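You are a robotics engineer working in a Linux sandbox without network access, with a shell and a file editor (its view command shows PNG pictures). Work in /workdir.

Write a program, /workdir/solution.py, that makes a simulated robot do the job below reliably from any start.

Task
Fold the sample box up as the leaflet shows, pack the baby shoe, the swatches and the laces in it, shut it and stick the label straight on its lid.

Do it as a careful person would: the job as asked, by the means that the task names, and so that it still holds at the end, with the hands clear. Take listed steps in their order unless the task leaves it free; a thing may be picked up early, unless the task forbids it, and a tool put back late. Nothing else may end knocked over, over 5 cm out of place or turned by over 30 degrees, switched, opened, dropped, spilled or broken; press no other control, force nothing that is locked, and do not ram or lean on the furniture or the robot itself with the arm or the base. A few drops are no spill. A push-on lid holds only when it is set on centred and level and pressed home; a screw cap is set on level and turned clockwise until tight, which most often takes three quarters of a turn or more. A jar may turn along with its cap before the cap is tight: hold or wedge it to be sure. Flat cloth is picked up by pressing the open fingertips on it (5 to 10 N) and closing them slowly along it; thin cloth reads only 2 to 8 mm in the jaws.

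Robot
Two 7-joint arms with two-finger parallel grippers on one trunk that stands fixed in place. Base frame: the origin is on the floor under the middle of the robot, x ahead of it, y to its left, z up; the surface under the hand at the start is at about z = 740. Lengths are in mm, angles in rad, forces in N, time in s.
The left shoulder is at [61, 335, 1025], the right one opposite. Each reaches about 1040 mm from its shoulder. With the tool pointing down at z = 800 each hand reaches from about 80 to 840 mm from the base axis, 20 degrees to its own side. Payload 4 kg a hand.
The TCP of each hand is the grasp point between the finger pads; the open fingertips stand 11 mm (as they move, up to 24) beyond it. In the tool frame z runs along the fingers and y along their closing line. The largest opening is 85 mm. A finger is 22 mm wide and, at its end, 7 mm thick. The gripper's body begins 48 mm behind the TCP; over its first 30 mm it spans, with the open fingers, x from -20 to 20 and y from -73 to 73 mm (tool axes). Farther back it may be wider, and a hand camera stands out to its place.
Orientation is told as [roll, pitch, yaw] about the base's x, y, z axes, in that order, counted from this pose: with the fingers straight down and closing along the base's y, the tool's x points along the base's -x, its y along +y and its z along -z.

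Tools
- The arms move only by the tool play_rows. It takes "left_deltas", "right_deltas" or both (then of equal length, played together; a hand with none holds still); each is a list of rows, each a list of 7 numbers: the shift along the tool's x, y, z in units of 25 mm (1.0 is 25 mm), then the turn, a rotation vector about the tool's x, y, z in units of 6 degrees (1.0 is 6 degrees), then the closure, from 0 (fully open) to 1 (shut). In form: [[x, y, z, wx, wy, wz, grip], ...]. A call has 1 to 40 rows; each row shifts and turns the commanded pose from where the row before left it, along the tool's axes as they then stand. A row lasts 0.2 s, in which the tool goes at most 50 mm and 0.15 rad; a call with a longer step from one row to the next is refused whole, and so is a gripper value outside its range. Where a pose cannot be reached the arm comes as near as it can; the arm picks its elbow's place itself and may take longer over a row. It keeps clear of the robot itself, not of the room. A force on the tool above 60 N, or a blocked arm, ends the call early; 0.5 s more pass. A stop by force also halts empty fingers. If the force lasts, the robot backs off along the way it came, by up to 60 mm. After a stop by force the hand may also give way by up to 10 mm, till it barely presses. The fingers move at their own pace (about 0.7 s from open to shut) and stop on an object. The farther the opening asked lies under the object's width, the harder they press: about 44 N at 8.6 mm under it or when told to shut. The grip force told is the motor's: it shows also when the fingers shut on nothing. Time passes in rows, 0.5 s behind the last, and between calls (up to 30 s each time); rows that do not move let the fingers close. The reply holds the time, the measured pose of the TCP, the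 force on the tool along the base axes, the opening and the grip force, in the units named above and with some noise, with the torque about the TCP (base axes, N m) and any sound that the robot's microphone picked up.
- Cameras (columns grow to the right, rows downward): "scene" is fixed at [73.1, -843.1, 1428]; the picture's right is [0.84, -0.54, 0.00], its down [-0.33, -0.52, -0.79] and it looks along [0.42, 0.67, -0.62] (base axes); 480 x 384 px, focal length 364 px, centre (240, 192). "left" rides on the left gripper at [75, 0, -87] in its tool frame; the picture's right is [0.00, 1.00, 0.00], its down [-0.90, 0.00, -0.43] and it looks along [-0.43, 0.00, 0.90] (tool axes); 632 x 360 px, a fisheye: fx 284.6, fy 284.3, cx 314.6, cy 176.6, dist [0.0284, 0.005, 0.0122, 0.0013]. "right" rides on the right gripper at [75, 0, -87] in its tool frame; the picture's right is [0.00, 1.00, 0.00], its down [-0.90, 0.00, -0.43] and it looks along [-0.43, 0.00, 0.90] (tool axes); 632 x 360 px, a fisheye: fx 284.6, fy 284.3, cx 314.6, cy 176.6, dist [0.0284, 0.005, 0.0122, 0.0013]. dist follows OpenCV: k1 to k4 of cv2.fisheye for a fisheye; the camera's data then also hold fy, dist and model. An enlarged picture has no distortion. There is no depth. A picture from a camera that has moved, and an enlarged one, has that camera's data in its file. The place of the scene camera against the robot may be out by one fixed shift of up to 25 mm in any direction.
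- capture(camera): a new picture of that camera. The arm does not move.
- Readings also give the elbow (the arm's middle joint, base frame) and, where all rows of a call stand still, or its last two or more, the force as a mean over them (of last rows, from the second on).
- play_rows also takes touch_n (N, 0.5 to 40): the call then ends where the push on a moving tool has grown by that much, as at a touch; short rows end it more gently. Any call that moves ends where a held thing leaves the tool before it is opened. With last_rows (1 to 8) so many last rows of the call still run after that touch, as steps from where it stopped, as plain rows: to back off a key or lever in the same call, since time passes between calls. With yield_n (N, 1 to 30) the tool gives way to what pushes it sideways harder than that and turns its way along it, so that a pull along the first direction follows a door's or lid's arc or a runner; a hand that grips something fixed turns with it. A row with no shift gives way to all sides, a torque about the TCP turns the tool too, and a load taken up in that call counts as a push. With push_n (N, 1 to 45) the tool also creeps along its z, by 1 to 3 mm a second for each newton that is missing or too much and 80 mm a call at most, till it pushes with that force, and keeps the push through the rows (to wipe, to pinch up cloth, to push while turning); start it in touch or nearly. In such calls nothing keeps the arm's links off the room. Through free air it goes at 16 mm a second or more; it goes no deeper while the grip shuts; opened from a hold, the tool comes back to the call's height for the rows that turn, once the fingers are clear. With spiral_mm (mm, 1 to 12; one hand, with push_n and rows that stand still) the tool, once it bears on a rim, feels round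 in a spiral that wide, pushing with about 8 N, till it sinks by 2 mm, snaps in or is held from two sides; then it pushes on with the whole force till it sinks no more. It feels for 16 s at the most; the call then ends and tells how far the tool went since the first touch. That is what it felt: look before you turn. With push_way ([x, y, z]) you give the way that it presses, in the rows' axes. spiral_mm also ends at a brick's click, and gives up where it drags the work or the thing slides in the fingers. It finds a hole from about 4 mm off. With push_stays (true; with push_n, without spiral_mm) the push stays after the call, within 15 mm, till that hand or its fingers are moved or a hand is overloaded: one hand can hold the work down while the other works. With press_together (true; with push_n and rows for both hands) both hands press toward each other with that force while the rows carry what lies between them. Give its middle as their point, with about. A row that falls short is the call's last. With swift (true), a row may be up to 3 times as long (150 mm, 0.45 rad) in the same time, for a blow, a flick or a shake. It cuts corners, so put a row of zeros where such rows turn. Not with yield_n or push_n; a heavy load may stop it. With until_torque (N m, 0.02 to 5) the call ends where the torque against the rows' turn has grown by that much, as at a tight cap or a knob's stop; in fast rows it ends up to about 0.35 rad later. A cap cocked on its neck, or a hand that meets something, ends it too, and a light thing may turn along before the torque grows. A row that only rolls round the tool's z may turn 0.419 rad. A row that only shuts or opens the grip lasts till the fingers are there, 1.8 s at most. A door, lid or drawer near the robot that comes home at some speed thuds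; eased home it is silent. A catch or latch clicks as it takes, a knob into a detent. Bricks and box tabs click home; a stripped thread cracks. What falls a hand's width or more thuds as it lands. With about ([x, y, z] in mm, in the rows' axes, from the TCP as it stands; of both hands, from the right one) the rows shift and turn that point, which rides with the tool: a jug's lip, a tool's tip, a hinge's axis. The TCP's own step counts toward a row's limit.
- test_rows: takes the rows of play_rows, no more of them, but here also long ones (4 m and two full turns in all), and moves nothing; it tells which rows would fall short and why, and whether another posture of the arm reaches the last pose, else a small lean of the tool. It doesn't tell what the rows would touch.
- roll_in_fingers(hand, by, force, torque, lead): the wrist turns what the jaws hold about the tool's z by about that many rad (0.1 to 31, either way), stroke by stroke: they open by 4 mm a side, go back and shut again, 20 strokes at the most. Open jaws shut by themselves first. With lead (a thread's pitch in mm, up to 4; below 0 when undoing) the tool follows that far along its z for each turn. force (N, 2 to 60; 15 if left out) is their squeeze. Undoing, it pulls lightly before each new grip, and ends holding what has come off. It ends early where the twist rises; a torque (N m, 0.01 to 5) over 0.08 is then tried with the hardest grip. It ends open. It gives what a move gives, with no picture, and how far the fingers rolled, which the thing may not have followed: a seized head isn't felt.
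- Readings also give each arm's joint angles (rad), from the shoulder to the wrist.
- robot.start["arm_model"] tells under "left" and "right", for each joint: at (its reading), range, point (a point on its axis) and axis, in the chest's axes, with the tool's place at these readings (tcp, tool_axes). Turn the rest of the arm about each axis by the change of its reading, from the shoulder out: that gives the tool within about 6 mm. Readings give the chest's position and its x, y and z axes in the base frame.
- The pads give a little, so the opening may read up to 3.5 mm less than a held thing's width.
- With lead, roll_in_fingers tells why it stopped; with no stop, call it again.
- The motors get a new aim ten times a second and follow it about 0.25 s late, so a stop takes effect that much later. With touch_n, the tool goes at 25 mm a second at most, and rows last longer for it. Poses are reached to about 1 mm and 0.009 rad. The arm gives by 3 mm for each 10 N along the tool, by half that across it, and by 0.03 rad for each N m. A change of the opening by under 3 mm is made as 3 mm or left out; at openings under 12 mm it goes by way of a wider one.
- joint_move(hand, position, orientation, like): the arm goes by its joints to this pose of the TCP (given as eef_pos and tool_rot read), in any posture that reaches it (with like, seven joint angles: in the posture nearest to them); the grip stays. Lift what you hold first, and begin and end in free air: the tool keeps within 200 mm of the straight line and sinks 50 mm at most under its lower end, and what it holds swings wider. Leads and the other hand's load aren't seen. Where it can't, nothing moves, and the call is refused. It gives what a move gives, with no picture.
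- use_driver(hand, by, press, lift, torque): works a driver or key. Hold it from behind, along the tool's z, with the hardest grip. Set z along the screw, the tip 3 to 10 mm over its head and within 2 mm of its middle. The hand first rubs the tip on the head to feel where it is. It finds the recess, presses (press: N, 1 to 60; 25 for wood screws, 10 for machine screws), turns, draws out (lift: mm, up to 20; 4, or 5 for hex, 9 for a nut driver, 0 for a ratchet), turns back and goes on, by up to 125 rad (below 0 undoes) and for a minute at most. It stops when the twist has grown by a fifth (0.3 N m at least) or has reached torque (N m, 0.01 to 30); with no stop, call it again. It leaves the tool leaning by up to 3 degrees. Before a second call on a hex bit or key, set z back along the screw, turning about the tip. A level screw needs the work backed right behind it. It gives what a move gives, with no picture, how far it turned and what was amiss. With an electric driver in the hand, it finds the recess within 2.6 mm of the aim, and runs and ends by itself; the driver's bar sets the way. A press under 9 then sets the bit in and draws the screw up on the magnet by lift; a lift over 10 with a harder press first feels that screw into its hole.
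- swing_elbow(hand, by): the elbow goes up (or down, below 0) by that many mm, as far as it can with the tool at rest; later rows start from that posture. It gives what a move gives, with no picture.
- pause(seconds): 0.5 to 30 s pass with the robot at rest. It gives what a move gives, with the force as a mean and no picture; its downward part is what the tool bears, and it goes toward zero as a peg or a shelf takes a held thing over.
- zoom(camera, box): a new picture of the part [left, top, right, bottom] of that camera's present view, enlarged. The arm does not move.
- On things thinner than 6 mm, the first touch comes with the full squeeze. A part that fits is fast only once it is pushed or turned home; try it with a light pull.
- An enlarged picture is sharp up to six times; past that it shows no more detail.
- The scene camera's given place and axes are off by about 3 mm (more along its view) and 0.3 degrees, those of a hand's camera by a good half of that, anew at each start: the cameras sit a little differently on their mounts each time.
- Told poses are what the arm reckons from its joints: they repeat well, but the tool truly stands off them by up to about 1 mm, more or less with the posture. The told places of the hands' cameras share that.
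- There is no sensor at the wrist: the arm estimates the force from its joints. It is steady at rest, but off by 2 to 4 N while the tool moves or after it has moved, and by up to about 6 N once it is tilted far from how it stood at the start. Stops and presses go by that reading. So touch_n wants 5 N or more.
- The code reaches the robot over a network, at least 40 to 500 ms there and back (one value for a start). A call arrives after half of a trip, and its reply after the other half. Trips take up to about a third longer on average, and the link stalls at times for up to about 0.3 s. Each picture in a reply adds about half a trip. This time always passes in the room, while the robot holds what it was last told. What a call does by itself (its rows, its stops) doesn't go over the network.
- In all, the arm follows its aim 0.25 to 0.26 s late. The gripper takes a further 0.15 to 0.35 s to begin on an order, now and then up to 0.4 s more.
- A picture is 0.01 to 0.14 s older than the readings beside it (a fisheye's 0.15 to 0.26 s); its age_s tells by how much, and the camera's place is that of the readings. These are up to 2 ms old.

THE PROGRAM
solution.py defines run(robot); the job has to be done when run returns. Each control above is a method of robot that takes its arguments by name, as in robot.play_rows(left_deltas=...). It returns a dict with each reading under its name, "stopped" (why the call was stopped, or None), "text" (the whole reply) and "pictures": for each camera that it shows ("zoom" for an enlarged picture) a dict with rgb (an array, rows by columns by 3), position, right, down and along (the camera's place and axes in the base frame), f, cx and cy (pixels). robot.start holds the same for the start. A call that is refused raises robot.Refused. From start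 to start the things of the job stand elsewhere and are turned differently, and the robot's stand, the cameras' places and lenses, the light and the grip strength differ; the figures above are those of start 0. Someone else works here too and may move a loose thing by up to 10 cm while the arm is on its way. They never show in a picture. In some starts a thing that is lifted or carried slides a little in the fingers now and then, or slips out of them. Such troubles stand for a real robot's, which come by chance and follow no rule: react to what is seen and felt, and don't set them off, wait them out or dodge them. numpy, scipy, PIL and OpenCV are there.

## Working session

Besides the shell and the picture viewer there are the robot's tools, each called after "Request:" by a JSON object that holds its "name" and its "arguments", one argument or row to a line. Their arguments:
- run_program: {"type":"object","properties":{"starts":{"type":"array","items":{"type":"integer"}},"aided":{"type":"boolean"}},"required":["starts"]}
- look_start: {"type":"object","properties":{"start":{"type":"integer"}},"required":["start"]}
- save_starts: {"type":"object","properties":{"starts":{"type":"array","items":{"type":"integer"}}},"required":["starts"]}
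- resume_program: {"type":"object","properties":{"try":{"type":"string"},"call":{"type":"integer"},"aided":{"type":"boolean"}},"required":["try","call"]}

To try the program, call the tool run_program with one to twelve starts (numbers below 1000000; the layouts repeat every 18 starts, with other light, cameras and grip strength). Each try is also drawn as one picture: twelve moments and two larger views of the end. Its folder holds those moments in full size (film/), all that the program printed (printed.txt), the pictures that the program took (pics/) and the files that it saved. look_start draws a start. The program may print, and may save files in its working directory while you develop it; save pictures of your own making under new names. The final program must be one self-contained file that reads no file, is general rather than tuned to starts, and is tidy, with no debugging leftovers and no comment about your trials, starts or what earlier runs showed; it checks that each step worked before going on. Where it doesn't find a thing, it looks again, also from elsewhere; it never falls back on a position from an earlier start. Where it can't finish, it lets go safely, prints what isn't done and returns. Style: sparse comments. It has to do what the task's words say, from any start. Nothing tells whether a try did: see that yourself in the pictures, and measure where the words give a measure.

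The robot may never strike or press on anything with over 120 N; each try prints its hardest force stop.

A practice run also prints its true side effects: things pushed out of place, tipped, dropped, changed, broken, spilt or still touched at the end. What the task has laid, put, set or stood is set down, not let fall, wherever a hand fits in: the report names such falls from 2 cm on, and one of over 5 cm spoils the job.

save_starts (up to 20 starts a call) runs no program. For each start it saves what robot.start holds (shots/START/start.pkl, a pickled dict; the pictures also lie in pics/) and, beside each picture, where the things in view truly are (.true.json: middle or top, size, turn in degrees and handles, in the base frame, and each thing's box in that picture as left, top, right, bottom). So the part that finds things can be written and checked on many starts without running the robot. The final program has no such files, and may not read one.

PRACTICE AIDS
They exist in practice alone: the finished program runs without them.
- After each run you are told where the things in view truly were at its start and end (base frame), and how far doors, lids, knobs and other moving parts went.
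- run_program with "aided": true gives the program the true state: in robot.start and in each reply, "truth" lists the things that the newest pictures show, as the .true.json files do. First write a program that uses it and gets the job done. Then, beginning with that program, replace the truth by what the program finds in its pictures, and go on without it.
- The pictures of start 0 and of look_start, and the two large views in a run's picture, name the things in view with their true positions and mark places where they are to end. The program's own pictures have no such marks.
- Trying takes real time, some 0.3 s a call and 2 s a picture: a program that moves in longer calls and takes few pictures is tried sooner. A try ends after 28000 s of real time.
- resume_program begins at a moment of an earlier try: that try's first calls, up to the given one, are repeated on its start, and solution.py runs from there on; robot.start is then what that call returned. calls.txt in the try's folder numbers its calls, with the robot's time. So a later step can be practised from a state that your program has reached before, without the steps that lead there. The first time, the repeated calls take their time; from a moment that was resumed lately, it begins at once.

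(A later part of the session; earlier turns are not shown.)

```bash
cd /workdir; wc -l src/*; cat src/a_core.py
```

```text
  367 src/a_core.py
  261 src/b_see.py
  115 src/c_plan.py
  324 src/d_fold.py
  280 src/e_pack.py
  127 src/f_label.py
   80 src/z_dbg.py
 1554 total
"""Folds the sample box, packs the baby shoe, the swatches and the laces, shuts it and labels it.

Lengths are in mm, angles in degrees and forces in N. In the frame of the box, u points from the front wall to
the lid's hinge, v to the left and w up from the table.
"""
import math
import re
from contextlib import suppress

import cv2
import numpy as np
from scipy.optimize import least_squares
from scipy.spatial.transform import Rotation as Rot

TABLE = 740.0
CARD = 2.8
LID = 68.6
L, R = 1, -1
NAME = {L: 'left', R: 'right'}
DOWN = np.diag([-1.0, 1.0, -1.0])


class Trouble(Exception):
    pass


class Bump(Trouble):
    pass


# ---------------------------------------------------------------- geometry
def V(*a):
    return np.array(a, float)


def unit(v):
    return np.asarray(v, float) / np.linalg.norm(v)


def cs(deg):
    return V(math.cos(math.radians(deg)), math.sin(math.radians(deg)))


def turn(axis, deg):
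    return cv2.Rodrigues(np.asarray(axis, float) * math.radians(deg))[0]


def rz(deg):
    return turn((0, 0, 1), deg)


def rotvec(M):
    return np.degrees(Rot.from_matrix(M).as_rotvec())


def wrap(deg, period=360.0):
    return (deg + period / 2) % period - period / 2


def span(a, b, step):
    """Even steps from a to b, without a."""
    return np.linspace(a, b, int(np.linalg.norm(b - a) / step) + 2)[1:]


def rect(u0, u1, v0, v1):
    return V((u0, v0), (u1, v0), (u1, v1), (u0, v1))


def mirrored(half):
    return V(*[(u, -v) for u, v in half], *half[::-1])


# A hand pose is [x, y, z, yaw, lean_x, lean_y, gap]: the point between the fingertips, the turn about the tool's
# axis, the way the wrist leans from the vertical, and the opening.
def tcp(q):
    M = tool_axes(q)
    return q[:3] - M[:, 2] * tip_length(q[6]), M


def tip_length(gap):
    return float(np.interp(gap, [0, 21, 42, 64, 85], [23.8, 23.5, 21.6, 17.6, 10.8]))


def tool_axes(q):
    return turn((-q[5], q[4], 0), 1) @ rz(q[3]) @ DOWN


def posed(tip, M, gap, near):
    """The hand pose with the tool axes M, its yaw counted nearest to `near`."""
    up = -M[:, 2]
    side = np.hypot(*up[:2])
    lean = up[:2] / max(side, 1e-9) * math.degrees(math.atan2(side, up[2]))
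    flat = turn((-lean[1], lean[0], 0), -1) @ M @ DOWN
    return V(*tip, near + wrap(math.degrees(math.atan2(flat[1, 0], flat[0, 0])) - near), *lean, gap)


def shifted(q, d=(0, 0, 0), gap=None):
    q = q.copy()
    q[:3] += d
    if gap is not None:
        q[6] = gap
    return q


def raised(q, dz, gap=None):
    return shifted(q, (0, 0, dz), gap)


def at_least(q, w):
    return raised(q, max(0, TABLE + w - q[2]))


def backed(q, d, gap=None):
    return shifted(q, -tool_axes(q)[:, 2] * d, gap)


def turned(q, deg):
    return V(*q[:3], q[3] + deg, *(rz(deg)[:2, :2] @ q[4:6]), q[6])


def shoulder(h):
    return V(60, h * 332, 1025)


def wrist(h, q):
    """The way from the shoulder to the wrist."""
    return backed(q, 333)[:3] - shoulder(h)


def reach(h, q):
    return np.linalg.norm(wrist(h, q))


class Frame:
    """A place on the table. Hand poses are written for the left side (s = L) and mirrored for the right."""

    def __init__(self, x, y, yaw, z=TABLE):
        self.o, self.yaw, self.M = V(x, y, z), yaw, rz(yaw)

    def at(self, *p):
        return self.o + self.M @ V(*p)

    def local(self, p):
        return (np.asarray(p) - self.o) @ self.M

    def moved(self, du, dv, yaw=0.0, dw=0.0):
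        return Frame(*self.at(du, dv, 0)[:2], self.yaw + yaw, self.o[2] + dw)

    def toward(self, F, share):
        return Frame(*(self.o + (F.o - self.o) * share)[:2], self.yaw + (F.yaw - self.yaw) * share)

    def near(self, F, mm, deg, period=360.0):
        return np.linalg.norm(F.o - self.o) < mm and abs(wrap(F.yaw - self.yaw, period)) < deg

    def tilted(self, lift, pitch):
        """The same frame lifted, with its far end raised about the front crease."""
        F = self.moved(0, 0)
        F.M = self.M @ turn((0, -1, 0), pitch)
        F.o = self.at(-64, 0, lift) + F.M @ V(64, 0, 0)
        return F

    def pose(self, s, u, v, w, yaw=0.0, lu=0.0, lv=0.0, gap=0.0):
        return V(*self.at(u, s * v, w), self.yaw + s * yaw, *(self.M @ V(lu, s * lv, 0))[:2], gap)

    def grip(self, s, tip, up, camera, gap, yaw):
        """The hand pose with the wrist toward `up` and the camera on the side `camera`."""
        m = V(1, s, 1)
        z, x = -self.M @ (unit(up) * m), self.M @ (unit(camera) * m)
        return posed(self.at(*(tip * m)), np.column_stack([x, np.cross(z, x), z]), gap, self.yaw + s * yaw)


def aside(h, yaw, gap=0.0):
    """A waiting pose at the hand's own side."""
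    return Frame(0, 0, 0).pose(h, 505, 330, 220, yaw, 0, 45, gap)


# ---------------------------------------------------------------- arms
class Arms:
    def __init__(self, robot):
        self.robot, self.last = robot, robot.start
        self.cast = {h: colour_cast(self.last['pictures'][NAME[h]]) for h in NAME}
        self.mount = dict.fromkeys(NAME, np.zeros(6))
        self.clicks = self.strain = 0
        self.aim = {}
        for h in NAME:
            roll = math.degrees(self.read(h, 'joint angles')[6])
            self.aim[h] = V(0, 0, 0, h * (150 - roll), 0, 0, self.width(h) if self.width(h) > 4 else 0)
            self.settle(h)

    def read(self, h, key):
        return self.last[NAME[h] + '_' + key]

    def force(self, h):
        return V(*self.read(h, 'wrist_force'))

    def width(self, h):
        return min(85.0, self.read(h, 'gripper_width'))

    def holds(self, h):
        return self.aim[h][6] == 0 and self.width(h) > 1.5

    def pose(self, h):
        M = Rot.from_euler('xyz', self.read(h, 'tool_rot')).as_matrix() @ DOWN
        gap = self.aim[h][6]
        return posed(V(*self.read(h, 'eef_pos')) + M[:, 2] * tip_length(gap), M, gap, self.aim[h][3])

    def settle(self, h):
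        self.aim[h] = self.pose(h)

    @staticmethod
    def steps(a, b, speed, spin):
        n = 1
        while True:
            ends = [tcp(a + (b - a) * i / n) for i in range(n + 1)]
            need = max(max(np.linalg.norm(q - p) / speed, np.linalg.norm(rotvec(M.T @ N)) / spin)
                       for (p, M), (q, N) in zip(ends, ends[1:]))
            if need <= 1.001 and abs(b[3] - a[3]) < 90 * n:
                return n
            n = max(n + 1, math.ceil(n * need - 0.01))

    def rows(self, h, way, counts):
        """Each row with the pose at which it ends."""
        q, out = self.aim[h], []
        p, M = tcp(q)
        for goal, n in zip(way, counts):
            for i in range(1, n + 1):
                mid = q + (goal - q) * i / n
                p1, M1 = tcp(mid)
                row = [*(p1 - p) @ M / 25, *rotvec(M.T @ M1) / 6, 1 - goal[6] / 85]
                out.append(([float(x) for x in row], mid))
                p, M = p1, M1
            q = goal
        return out

    def go(self, ways, speed=40.0, spin=8.0, wait=0, abreast=False, **options):
        """Moves the hands through their poses at `speed` mm and `spin` degrees a row; False after a touch or a loss."""
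        counts = {h: [self.steps(a, b, speed, spin) for a, b in zip([self.aim[h], *way], way)] for h, way in ways.items()}
        if abreast:
            counts = dict.fromkeys(ways, np.max(list(counts.values()), 0))
        rows = {h: self.rows(h, way, counts[h]) for h, way in ways.items()}
        n = max(map(len, rows.values())) + wait
        for r in rows.values():
            r += [([0.0] * 6 + r[-1][0][6:], r[-1][1])] * (n - len(r))
        held = [h for h in ways if self.holds(h)]
        for i in range(0, n, 40):
            self.last = self.robot.play_rows(**{NAME[h] + '_deltas': [x[0] for x in r[i:i + 40]] for h, r in rows.items()}, **options)
            self.clicks += ' '.join(re.findall('heard:.*', self.last['text'])).count('click')
            trace(self)
            why = self.last['stopped'] or ''.join(re.findall(r'\w+ hand out of reach.*', self.last['text'])[:1])
            if why:
                return self.recover(why, {h: r[i:] for h, r in rows.items()}, held, options)
            for h, r in rows.items():
                self.aim[h] = r[min(n, i + 40) - 1][1]
        self.strain = 0
        return True

    def recover(self, why, rows, held, options):
        """Takes up the poses after a call that ended early, and goes on where nothing was hit or lost."""
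        row = re.search(r'row (\d+)', why)
        done, culprit = int(row.group(1)) - 1 if row else 0, L if 'left hand' in why else R
        rest = {h: [shifted(q, gap=85 * (1 - x[6])) for x, q in rows[h][done:]] if h in rows else [self.aim[h]] for h in NAME}
        for h, way in rest.items():
            self.aim[h] = way[0]
        for h in NAME if self.last['stopped'] else [culprit]:
            self.settle(h)
        if 'as was asked' in why:
            return False
        if 'left the tool' in why:
            if culprit in held and self.aim[culprit][6] == 0:
                self.pause(1)
                if not self.holds(culprit):
                    return False
        elif 'out of reach' in why and self.strain < 6:
            self.lift_elbow(culprit, 30)
            self.strain += 1
            if self.strain > 1 and len(rest[culprit]) == 1 and np.linalg.norm((rest[culprit][0] - self.aim[culprit])[:3]) < 20:
                self.strain = 0
                return True
            rest = {h: way[min(self.strain, len(way) - 1):] for h, way in rest.items()}
        else:
            if -culprit not in rows:
                self.move(-culprit, *rest[-culprit])
            raise Bump(why)
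        return self.go(rest, 46, 8.5, **options)

    def slant(self, h):
        """How far the elbow stands beside its highest place."""
        return (self.read(h, 'elbow') - shoulder(h)) @ unit(np.cross((0, 0, h), wrist(h, self.aim[h])))

    def lift_elbow(self, h, slack):
        before = math.inf
        while slack < abs(self.slant(h)) < before - 10:
            before = abs(self.slant(h))
            self.last = self.robot.swing_elbow(hand=NAME[h], by=300)
            note('elbow', NAME[h], before, self.slant(h), np.degrees(self.read(h, 'joint angles')).round(), self.last['text'].split('\n')[0][:150])

    def unwind(self, h):
        """Brings an empty arm whose shoulder or wrist stands the other way round into its usual posture."""
        joints = np.degrees(self.read(h, 'joint angles'))
        if max(abs(joints[[0, 2]])) > 120 or joints[5] < 0:
            q = V(390, h * 330, 1080, h * 150, 0, 0, self.aim[h][6])
            self.travel({h: q}, 290)
            p, M = tcp(q)
            try:
                self.last = self.robot.joint_move(hand=NAME[h], position=p.tolist(), like=[0, 0.1, 0, 1.5, 0, 1.5, 0],
                                                  orientation=Rot.from_matrix(M @ DOWN).as_euler('xyz').tolist())
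            except self.robot.Refused as why:
                note('refused', why)
                return
            note('unwound', joints.round(), np.degrees(self.read(h, 'joint angles')).round())
            self.settle(h)

    def move(self, h, *way, **options):
        return self.go({h: way}, **options)

    def travel(self, goals, w):
        """Up, across at the height w or more, and down to the goals in free air."""
        self.go({h: [at_least(self.aim[h], w), at_least(q, w), q] for h, q in goals.items()}, 45, 8.4)
        for h in goals:
            if not self.holds(-h):
                self.lift_elbow(h, 110)
            self.settle(h)

    def jaws(self, h, gap):
        """Sets the opening while the hand stays where it is."""
        self.move(h, backed(self.aim[h], tip_length(self.aim[h][6]) - tip_length(gap), gap), wait=2)

    def shut(self, h, q):
        self.move(h, shifted(q, gap=0), wait=3)
        return self.holds(h)

    def bear(self, h, n):
        """Lowers or lifts the hand till it bears down with the force n."""
        for _ in range(3):
            more = n - self.force(h)[2]
            if abs(more) < 3:
                break
            self.move(h, raised(self.aim[h], -np.clip(0.5 * more, -10, 8)), speed=5)

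    def press(self, h, q, n, sideways=(0, 0, 0)):
        self.move(h, q, pushing(h, q, V(*sideways) + (0, 0, -n)), speed=7)

    def let_go(self, *hands):
        """Sets down what the hands hold, opens them and lifts them."""
        for h in hands:
            self.settle(h)
        holding = [h for h in hands if self.holds(h)]
        if holding:
            depth = min(self.aim[h][2] for h in holding) - TABLE - 4
            self.go({h: [raised(self.aim[h], -depth)] for h in holding}, 10, touch_n=8)
        self.go({h: [shifted(self.aim[h], gap=min(85, self.width(h) + 20))] for h in hands}, wait=2)
        self.go({h: [backed(self.aim[h], 50), at_least(backed(self.aim[h], 50), 160)] for h in hands}, 20)

    def pause(self, seconds):
        self.last = self.robot.pause(seconds=seconds)

    def look(self, *hands):
        self.pause(0.5)
        return [View(seen(self.robot.capture(camera=NAME[h]))['pictures'][NAME[h]], h, self.cast[h], self.mount[h]) for h in hands]


def pushing(h, q, force):
    """The aim at which the springy arm holds its fingertip at q with that force."""
    r, z = V(q[0] - 60, q[1] - h * 330, 0) / 1000, V(0, 0, 1)
    side = np.cross(z, r)
    give = np.diag([0.7, 0.7, 0.3 + 1.05 * r @ r]) + 0.9 * np.outer(side, side) + 0.48 * (np.outer(r, z) + np.outer(z, r))
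    return shifted(q, give @ np.asarray(force, float))
```

```bash
cd /workdir; cat src/c_plan.py src/d_fold.py
```

```text
# ---------------------------------------------------------------- finding things and choosing places
# Zones round the box (u from, u to, |v| up to) that each thing has to stay out of.
LOW, TALL = [(-66, 66, 238), (-15, 15, 268)], [(-115, 115, 240), (-30, 30, 303)]
FOLDING_ROOM = {'swatches': LOW, 'laces': LOW, 'leaflet': LOW, 'boot': TALL, 'label': TALL,
                'baby shoe': [(-66, 66, 238), (-25, 25, 283), (-112, 112, 190)]}
PACKING_ROOM = {**dict.fromkeys(('swatches', 'laces', 'baby shoe'), [(-130, 200, 160), (20, 170, 210)]),
                **dict.fromkeys(('boot', 'label'), [(-90, 160, 190)]), 'leaflet': [(-66, 130, 170)]}
OUTLOOKS = [(500, 310, 1060, 270), (460, 250, 1080, 90), (620, 270, 1060, 130), (380, 300, 1080, 220)]


def outlook(A, i):
    """Views of the table from the i-th pair of high poses."""
    x, y, z, yaw = OUTLOOKS[i]
    A.travel({h: V(x, h * y, z, h * yaw, 0, 0, 85) for h in NAME}, 290)
    return A.look(L, R)


class Table:
    """The near edge of the table and the places at which the things were last seen."""

    def __init__(self):
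        self.edge, self.things = 0.0, {}

    def within(self, places):
        return (places[..., 0] > self.edge - 10) & (places[..., 0] < self.edge + 600)

    def note(self, views):
        for name in LOOKS:
            F = spot(views, name, allowed=self.within)
            if F is not None:
                self.things[name] = F

    def seek(self, A, name):
        """Looks for a thing from one place after another."""
        for i in range(len(OUTLOOKS)):
            F = spot(outlook(A, i), name, allowed=self.within)
            if F is not None:
                self.things[name] = F
                return F
        raise Trouble('the %s cannot be found' % name)

    def survey(self, A):
        """Finds the flat blank, sets the cameras right by it and notes what lies round it."""
        views = [View(A.robot.start['pictures'][NAME[h]], h, A.cast[h]) for h in NAME]
        for h in NAME:
            A.unwind(h)
        for i in range(len(OUTLOOKS)):
            views += outlook(A, i)
            B = spot_blank(views[-2:])
            if B is None:
                continue
            A.go({L: [B.pose(L, 50, 110, 230, 180, gap=85)], R: [B.pose(R, -20, 150, 230, 90, gap=85)]}, 45, 8.4)
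            views += A.look(L, R)
            B = spot_blank(views[-2:])
            if B is None:
                continue
            alike = [v for v in views if len(edge_marks(v, B, FLAT, 8)[0]) > 110]
            if min(sum(v.hand == h for v in alike) for h in NAME) >= 2:
                break
        if B is None:
            raise Trouble('the flat box cannot be found')
        A.mount = fit_mounts(alike, B) if alike else A.mount
        for v in views:
            v.remount(A.mount[v.hand])
        B = fit_edges(views[-2:], B, FLAT, 5)[0]
        self.edge = table_edge(views, B.o[0] - 40)
        self.things['leaflet'] = Frame(self.edge + 470, -330, 0).tilted(0, 54)
        self.note(views[2:])
        for name in LOOKS:
            if name not in self.things and name != 'boot':
                self.seek(A, name)
        note('survey', len(alike), self.edge, B, *A.mount.values())
        return B

    def best_place(self, room, poses, near=None):
        """The frame for the box that best keeps its zones clear of the things and the hand poses within reach."""
        places = V(*[(x, y, 0) for x in np.arange(max(self.edge + 85, 390), self.edge + 281, 10) for y in range(-150, 151, 10)])
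        borders = {name: V(*[F.at(*p, 0) for a, b, _, _ in sides(OUTLINE[name], 0, 0) for p in span(a, b, 12)])
                   for name, F in self.things.items()}
        cost = (((places[:, :2] - (440, 0)) / (50, 60)) ** 2).sum(1)
        if near is not None:
            cost += np.linalg.norm((places - near.o)[:, :2], axis=1) / 15
        best = (math.inf,)
        for yaw in range(-30, 31, 3):
            clear = np.full(len(places), 30.0)
            for name, points in borders.items():
                u, v, _ = np.moveaxis((points - places[:, None]) @ rz(yaw), -1, 0)
                for a, b, side in room[name]:
                    clear = np.minimum(clear, np.maximum(np.maximum(a - u, u - b), abs(v) - side).min(1))
            arm = np.linalg.norm(V(*[wrist(h, q) for h, q in poses(Frame(0, 0, yaw))])[:, None] + places, axis=-1)
            total = (cost + 0.4 * abs(yaw) + np.interp(clear, (-100, 6, 30), (300, 0, -12))
                     + np.interp(arm.min(0), (100, 262, 285), (400, 10, 0)) + np.interp(arm.max(0), (660, 700, 900), (0, 15, 400)))
            i = total.argmin()
            best = min(best, (total[i], *places[i, :2], yaw, clear[i], arm[:, i].min(), arm[:, i].max()))
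        note('place', *best)
        return Frame(*best[1:4])

    def folding_place(self):
        def poses(B):
            return [(L, lid_grip(B, 88, 0, -50)), (R, front_grip(B, 76))] + [
                (s, q) for s in NAME for q in (astride(B, s, 205, 72, 42, 40), straddle(B, s, 80, 138, 45, 48), ear_pose(B, s, -1, 0))]

        return self.best_place(FOLDING_ROOM, poses)

    def packing_place(self, near):
        psi = label_angle(self.things['label'])

        def poses(B):
            return [(L, laying(label_place(B), psi, *p)) for p in LAYING] + [
                (h, q) for h in NAME for q in (top_grip(B, h, -24, 75), lane(B, h, 0, 60), wing_grip(B, h, 0, 100, 0, 44))] + [
                (L, backed(wing_grip(B, L, 66, -20, 7, 12), 70)), (R, side_view(B))]

        return self.best_place(PACKING_ROOM, poses, near)


# ---------------------------------------------------------------- folding the front and the back wall
class Crease:
    """Fingertip poses in the plane across a crease; e points from the crease out along the flat flap."""

    def __init__(self, B, s, at, e, yaw):
        self.B, self.s, self.at, self.e, self.yaw = B, s, V(*at), V(*e), yaw
        self.out = B.M @ V(e[0], s * e[1], 0)

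    def tip(self, x, w, gap=0.0):
        return self.B.pose(self.s, *(self.at + self.e * x), w, self.yaw, gap=gap)

    def corner(self, a, r):
        """The fingertip's corner on the edge of a flap that is r long and raised by a."""
        c, sn = cs(a)
        return self.tip(r * c + 1.4 * sn + 6.5, 1.4 + r * sn - 1.4 * c)

    def vector(self, a, radial, along):
        c, sn = cs(a)
        return self.out * (radial * c - along * sn) + V(0, 0, radial * sn + along * c)


def peel(A, C, length, squeeze, lift, end, start=0):
    """Pushes on a flap's edge, on the table or raised by `start`, and takes it up along its arc by friction."""
    h = C.s
    if start:
        A.move(h, C.tip(length + 20, 70), C.corner(start, length + 16), speed=30)
        A.move(h, pushing(h, C.corner(start, length), C.vector(start, -squeeze(start), 0)), speed=6)
        angles = span(start, end, 8.5)
    else:
        A.move(h, C.tip(length + 7, 70), raised(C.corner(0, length + 7), 8))
        for extra in range(3):
            down = pushing(h, C.corner(0, length + 7 + 3 * extra), (0, 0, -4 - 2 * extra))
            with suppress(Bump):
                A.move(h, raised(down, 9), down, down, pushing(h, C.corner(0, length), C.vector(0, -squeeze(0), -3 - extra)), speed=6)
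            off = (A.pose(h) - C.corner(0, length))[:3]
            log(A, 'push %.1f' % (off @ C.out), [h, -h], C.B)
            if off[2] < 1.6 and off @ C.out < 5:
                break
            A.move(h, raised(A.pose(h), 8))
        length += np.clip(off @ C.out, -6, 4)
        angles = [0, *span(0, 20, 5.1), 20, *span(20, end, 8.5)]
    A.move(h, *(pushing(h, C.corner(a, length), C.vector(a, -squeeze(a), lift * min(1, a / 14) - 0.5)) for a in angles))
    log(A, 'peeled', [h], C.B)


def front_angle(view, B, v):
    """The least angle by which the front wall stands up, as seen from over its edge."""
    line = lambda c, s: [(-64 - 64 * c, d - v, CARD + 64 * s) for d in range(20, 91, 5)]
    return next((a for a in range(0, 60, 3) if share(view, 'card', B, line(*cs(a))) > 0.4), 60)


def front_grip(B, a, gap=0.0, r=43.0, out=0.0):
    """The right hand's pinch on the front wall, raised by a."""
    c, s = cs(a)
    return B.grip(R, V(-64 - r * c - out * s, 50, 1.4 + r * s - out * c), V(-c, 0, s), (0, -1, 0), gap, 90)


def lid_grip(B, a, gap=0.0, bend=0.0):
    """The left hand's pinch on the lid from its side, with the back wall raised by a."""
    wall, e, v = V(cs(a)[0], 0, cs(a)[1]), V(cs(a + bend)[0], 0, cs(a + bend)[1]), V(0, 1, 0)
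    c, s = cs(80)
    return B.grip(L, V(64, 62, 1.4) + 68.3 * wall + 110 * e, c * e + s * v, c * v - s * e, gap, 270)


def raise_front(A, B, edge):
    """Raises the front wall and takes hold of it; gives the blank's frame, or None where it has moved or was missed."""
    # The wall is pushed away from the place where its edge crosses the table's.
    v = max((30, 50, 68), key=lambda v: min(abs(B.at(-133.5, -v, 0)[0] - edge), 12) - v / 30)
    place = lambda B: (B.pose(L, 10, 5 - v, CARD + 2.8, 180, 14, 25), Crease(B, R, (-64, v), (-1, 0), 90))
    hold, C = place(B)
    A.travel({L: raised(hold, 50), R: C.tip(75, 80)}, 80)
    views = A.look(L, R)
    note('blank', fit_edges(views, B, FLAT, 6)[0], v, *(len(edge_marks(view, B, FLAT, 6)[0]) for view in views))
    if min(len(edge_marks(view, B, FLAT, 6)[0]) for view in views) < 25:
        return None
    B = fit_edges(views, B, FLAT, 6)[0]
    hold, C = place(B)
    A.travel({L: raised(hold, 6), R: C.tip(75, 80)}, 0)
    A.press(L, hold, 26, 6 * C.out)
    for _ in range(3):
        start = front_angle(*A.look(R), B, v)
        log(A, 'front at %d' % start, [], B)
        if start >= 30:
            break
        peel(A, C, 67.5, lambda a: 13 - a / 14, 3.5, 82, start * (start > 11))
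        A.pause(2)
        A.move(R, C.tip(75, 80))
    a = next((a for a in range(64, 86, 2) if reach(R, front_grip(B, a)) > 275), 86)
    catch = front_grip(B, a, 80, 33, max(0, 68 * cs(a - 36)[1] - 34))
    A.move(R, backed(catch, 55), catch, speed=25)
    A.move(R, front_grip(B, a, 44, 38), speed=10, wait=1)
    caught = A.shut(R, front_grip(B, a)) and A.width(R) < 4.4
    log(A, 'pinched %d' % a, [R], B)
    if not caught:
        A.jaws(R, 30)
        A.move(R, backed(A.aim[R], 50))
    A.move(L, backed(hold, 60), aside(L, 220))
    return B if caught else None


def raise_back(A, B, D):
    """Lifts the blank by its front wall, creases both walls in the air and lands it at D; False where it was lost."""
    E = Frame(445, 0, 0)
    air = E.tilted(305, -16)
    a = 90 - np.hypot(*A.aim[R][4:6])
    A.go({R: [front_grip(B.tilted(150, 0), a), front_grip(B.toward(E, 0.7).tilted(240, 0), a - 12), front_grip(air, 25)],
          L: [backed(lid_grip(air, 0, 85), 100)]}, 35)
    air = E.tilted(305, -21)
    for a in (-2, -14, 10, -2):
        if not A.holds(R):
            return False
        A.move(L, backed(lid_grip(air, a, 85), 90), lid_grip(air, a, 85), speed=30)
        A.move(L, lid_grip(air, a), speed=10, wait=3)
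        log(A, 'lid', [R, L], E)
        if A.holds(L):
            break
        A.jaws(L, 85)
        A.move(L, backed(A.aim[L], 90))

    # Share of the way to D, lift, pitch, front wall, back wall, lid; then the rows to get there and the rest in seconds.
    now = (0, 305, -21, 20, a, 0)
    for *then, rows, rest in ((0, 130, 25, 143, 25, 0, 16, 10), (1, 70, 0, 90, 75, 0, 10, 0), (1, 0, 0, 80, 105, 0, 7, 0),
                              (1, 0, 0, 76, 138, -40, 8, 2), (1, 0, 0, 100, 90, -42, 8, 0), (1, 0, 0, 90, 88, -20, 3, 0)):
        if not (A.holds(L) and A.holds(R)):
            return False
        path = [(E.toward(D, t).tilted(lift, pitch), *angles) for t, lift, pitch, *angles in np.linspace(now, then, rows + 1)[1:]]
        A.go({R: [front_grip(F, f) for F, f, _, _ in path], L: [lid_grip(F, b, 0, lid) for F, _, b, lid in path]}, 35, abreast=True)
        log(A, 'carried', [R, L], D)
        if rest:
            A.pause(rest)
        now = then
    A.bear(L, 15)
    A.jaws(R, 30)
    A.move(R, backed(A.aim[R], 60))
    return A.holds(L)


# ---------------------------------------------------------------- folding the sides
def find_box(A, h, B, shape, v=25.0):
    """Looks down on the box from its front, and again from other places till its shape shows."""
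    for du, dv, dw in ((0, 0, 0), (-25, 30, 40), (-40, 90, 90), (-60, 0, 110)):
        A.travel({h: B.pose(h, -30 + du, v + dv, 175 + dw, gap=60)}, 140)
        view, = A.look(h)
        F = spot_shape(view, B, shape, 110 + dw)
        if F is not None and B.near(F, 25, 8):
            log(A, 'box', [], F)
            return F, view
        B = F or B
    if F is None:
        raise Trouble('the box does not look as it should')
    return F, view


def ear_pose(B, s, end, a):
    """The fingertip behind the front (-1) or the back (1) ear, turned in by a."""
    c, sn = cs(a)
    off = 1.4 + 11 * abs(c) + 6 * max(sn, 0)
    return B.pose(s, end * (66 - 46 * sn + off * c), 90 + 46 * c + off * sn, np.interp(a, (0, 150), (24, 14)),
                  0, -2 - 12 * end * min(a / 90, 1), 25)


def fold_ear(A, B, s, end, slant=0):
    """Sweeps an ear right round, so that it springs back no farther than square; its wall may slant outward."""
    behind = B.pose(s, (90 + 0.8 * slant) * end - 3, 139, 26, 8, (slant - 8) * end, 25)
    A.move(s, backed(behind, 65), behind, *(ear_pose(B, s, end, a) for a in span(-10, 172, 20)), speed=30, wait=10)
    log(A, 'ear', [s], B)
    A.move(s, ear_pose(B, s, end, 130), ear_pose(B, s, end, 90), B.pose(s, end * 5, 120, 30, 0, -4 * end, 25),
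           B.pose(s, 0, 160, 90, 0, 0, 25))


def erect_front(A, B):
    way = [B.pose(R, u, 55, w, 0, 0, 10) for u, w in ((-60, 110), (-110, 95), (-105, 45), (-74, 45), (-86, 45))]
    A.move(R, *way[:4], speed=30, wait=3)
    A.move(R, way[4], speed=5)
    A.move(R, way[1])


def hem_grip(B, s, outer, inner, gap=0.0):
    """The pinch on the inner wall, with the outer and the inner wall at these angles to the table."""
    hem = V(93.3, 1.4) + 68 * cs(outer) + 6.8 * cs(0.85 * outer + 0.15 * inner)
    return B.pose(s, 0, *(hem + 43 * cs(inner)), 0, 0, 90 - inner, gap)


def lift_side(A, B, s):
    """Creases the inner and the outer wall of a side and leaves them half raised."""
    C = Crease(B, s, (0, 168.1), (0, 1), 0)
    for _ in range(3):
        peel(A, C, 66, lambda a: 11 - a / 20, 2.5, 92)
        A.move(s, C.tip(45, 80), backed(hem_grip(B, s, 0, 64, 72), 45), hem_grip(B, s, 0, 64, 72), speed=25)
        caught = A.shut(s, hem_grip(B, s, 0, 64))
        log(A, 'hem', [s], B)
        if caught:
            A.move(s, *(hem_grip(B, s, a, 64 + a / 2) for a in span(0, 76, 15)), speed=20)
            A.move(s, hem_grip(B, s, 45, 82), hem_grip(B, s, 45, 82, 40), backed(hem_grip(B, s, 45, 82, 40), 45), speed=20)
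            log(A, 'let go', [s], B)
            return
        A.move(s, backed(A.aim[s], 45))
    raise Trouble('the %s side does not come up' % NAME[s])


def astride(B, s, v, w, lean, gap):
    """Jaws across the side wall, leaning outward by `lean`, and toward the robot to keep the hand off the lid."""
    (c, sn), up, front = cs(np.interp(lean, (0, 48), (20, 6))), V(0, *cs(90 - lean)), V(-1, 0, 0)
    return B.grip(s, V(28, v, w) + (11 * sn - 0.8) * up, c * up + sn * front, c * front - sn * up, gap, 0)


def straddle(B, s, outer, inner, d, lean, gap=None):
    """The inner fingertip on the inner wall, d from the hem, and the outer one against the outer wall."""
    c, sn = cs(lean)
    tip = V(93.3, 1.4) + 68 * cs(outer) + 6.8 * cs(outer + 10) + d * cs(inner) + 1.4 * cs(inner - 90)
    if gap is None:
        n = cs(outer - 90)
        gap = (2 - (tip - (93.3, 1.4)) @ n) / (V(c, -sn) @ n)
    return astride(B, s, *(tip + gap / 2 * V(c, -sn)), lean, gap)


def roll_side(A, B, s):
    """Rolls the inner wall over the ears and presses its tabs into their slots."""
    P = lambda *poses: [straddle(B, s, *p) for p in poses]
    A.move(s, astride(B, s, 215, 130, 25, 40), astride(B, s, 205, 72, 42, 40))
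    A.move(s, *P((40, 82, 34, 45, 40), (58, 104, 34, 45, 45), (74, 122, 38, 48, 55), (80, 138, 45, 48, 62)), speed=15)
    log(A, 'astride', [s], B)
    A.move(s, *P((83, 152, 45, 45), (84, 166, 44, 40), (84, 180, 42, 32), (85, 200, 41, 22), (86, 220, 40, 12)), speed=6, spin=4)
    log(A, 'level', [s], B)
    A.move(s, *P((88, 240, 40, 4), (90, 255, 42, 0)), speed=5, spin=4)
    log(A, 'down', [s], B)
    A.clicks = 0
    if A.force(s)[2] < 24:
        A.move(s, astride(B, s, 87.5, 15, 0, 15), speed=5)
        for _ in range(4):
            A.move(s, astride(B, s, 88, 3, 0, 15), speed=3)
            A.bear(s, 30)
            A.move(s, shifted(A.aim[s], 2 * s * B.M[:, 1], 0), wait=2)
            A.bear(s, 42)
            log(A, 'pressed', [s], B)
            A.jaws(s, 14)
            log(A, 'loose', [s], B)
            if A.clicks >= 2:
                break
    A.move(s, astride(B, s, 90, 40, 0, 14), speed=10)
    A.jaws(s, 30)
    A.move(s, astride(B, s, 90, 100, 0, 30))


def fold_side(A, B, s):
    """Folds the ears and the double wall of one side while the other hand holds the box down."""
    B, _ = find_box(A, s, B, FLAP[s], 165)
    for end in (-1, 1):
        fold_ear(A, B, s, end)
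    if s == R:
        erect_front(A, B)
        A.move(L, raised(lid_grip(B, 93, 0, -10), -8), speed=15)
        A.bear(L, 18)
        log(A, 'held', [L], B)
    for slant in (15, 28, None):
        B, view = find_box(A, s, B, FLAP[s], 185)
        card, bare = (share(view, c, B, [(u, s * v, 0) for u in range(76, 97, 4) for v in range(104, 145, 4)]) for c in ('card', 'pale'))
        log(A, 'behind %.2f %.2f' % (card, bare), [], B)
        if card < 0.1 + bare / 2:
            break
        if slant is None:
            raise Trouble('the %s back ear does not fold in' % NAME[s])
        fold_ear(A, B, s, 1, slant)
    lift_side(A, B, s)
    for _ in range(3):
        try:
            roll_side(A, B, s)
        except Bump:
            A.let_go(s)
        A.travel({s: B.pose(s, -20, 110, 175, gap=60)}, 110)
        view, = A.look(s)
        outside = share(view, 'card', B, [(u, s * v, 45) for u in range(-40, 21, 10) for v in (108, 114, 120)])
        log(A, 'outside %.2f clicks %d' % (outside, A.clicks), [], B)
        if outside < 0.3:
            return B
    raise Trouble('the %s side does not lock' % NAME[s])


def hold_wall(A, B, h):
    """Takes a finished side wall and holds the box down by it."""
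    A.move(h, B.pose(h, -10, 90, 100, gap=34))
    A.move(h, B.pose(h, -10, 90, 48, gap=34), speed=20)
    if not A.shut(h, A.aim[h]):
        raise Trouble('the %s wall is not between the fingers' % NAME[h])
    A.bear(h, 20)
    log(A, 'wall held', [R, L], B)


def slide_box(A, B, W, h):
    """Slides the box from B to W by the wall that the hand holds, and lets go of it."""
    A.move(-h, lane(B, -h, 0, 60))
    A.bear(h, 2)
    A.move(h, W.pose(h, *(B.local(A.aim[h][:3]) * (1, h, 1))), speed=20, spin=4)
    A.jaws(h, 34)
    A.move(h, raised(A.aim[h], 70))
    return W


def lean_lid(A, B):
    """The left hand bends the lid back, out of the hands' way, and lets go of it."""
    A.settle(L) if abs(A.force(L)[2]) < 6 else A.bear(L, 0)
    A.move(L, *(lid_grip(B, 88, 0, b) for b in (-20, -35, -50)), speed=20, wait=8)
    A.move(L, lid_grip(B, 88, 0, -25), lid_grip(B, 88, 50, -25), backed(lid_grip(B, 88, 50, -25), 100))
    A.move(L, B.pose(L, 20, 220, 200, 150, 0, 30, 60))


def fold_box(A, table):
    for _ in range(5):
        B = table.survey(A)
        D = table.folding_place()
        with suppress(Bump):
            B = raise_front(A, B, table.edge)
            if B is not None and raise_back(A, B, D):
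                break
        A.let_go(L, R)
    else:
        raise Trouble('the front and the back wall do not come up')
    B = fold_side(A, D, R)
    hold_wall(A, B, R)
    lean_lid(A, B)
    B = fold_side(A, B, L)
    return slide_box(A, B, table.packing_place(B), R)
```

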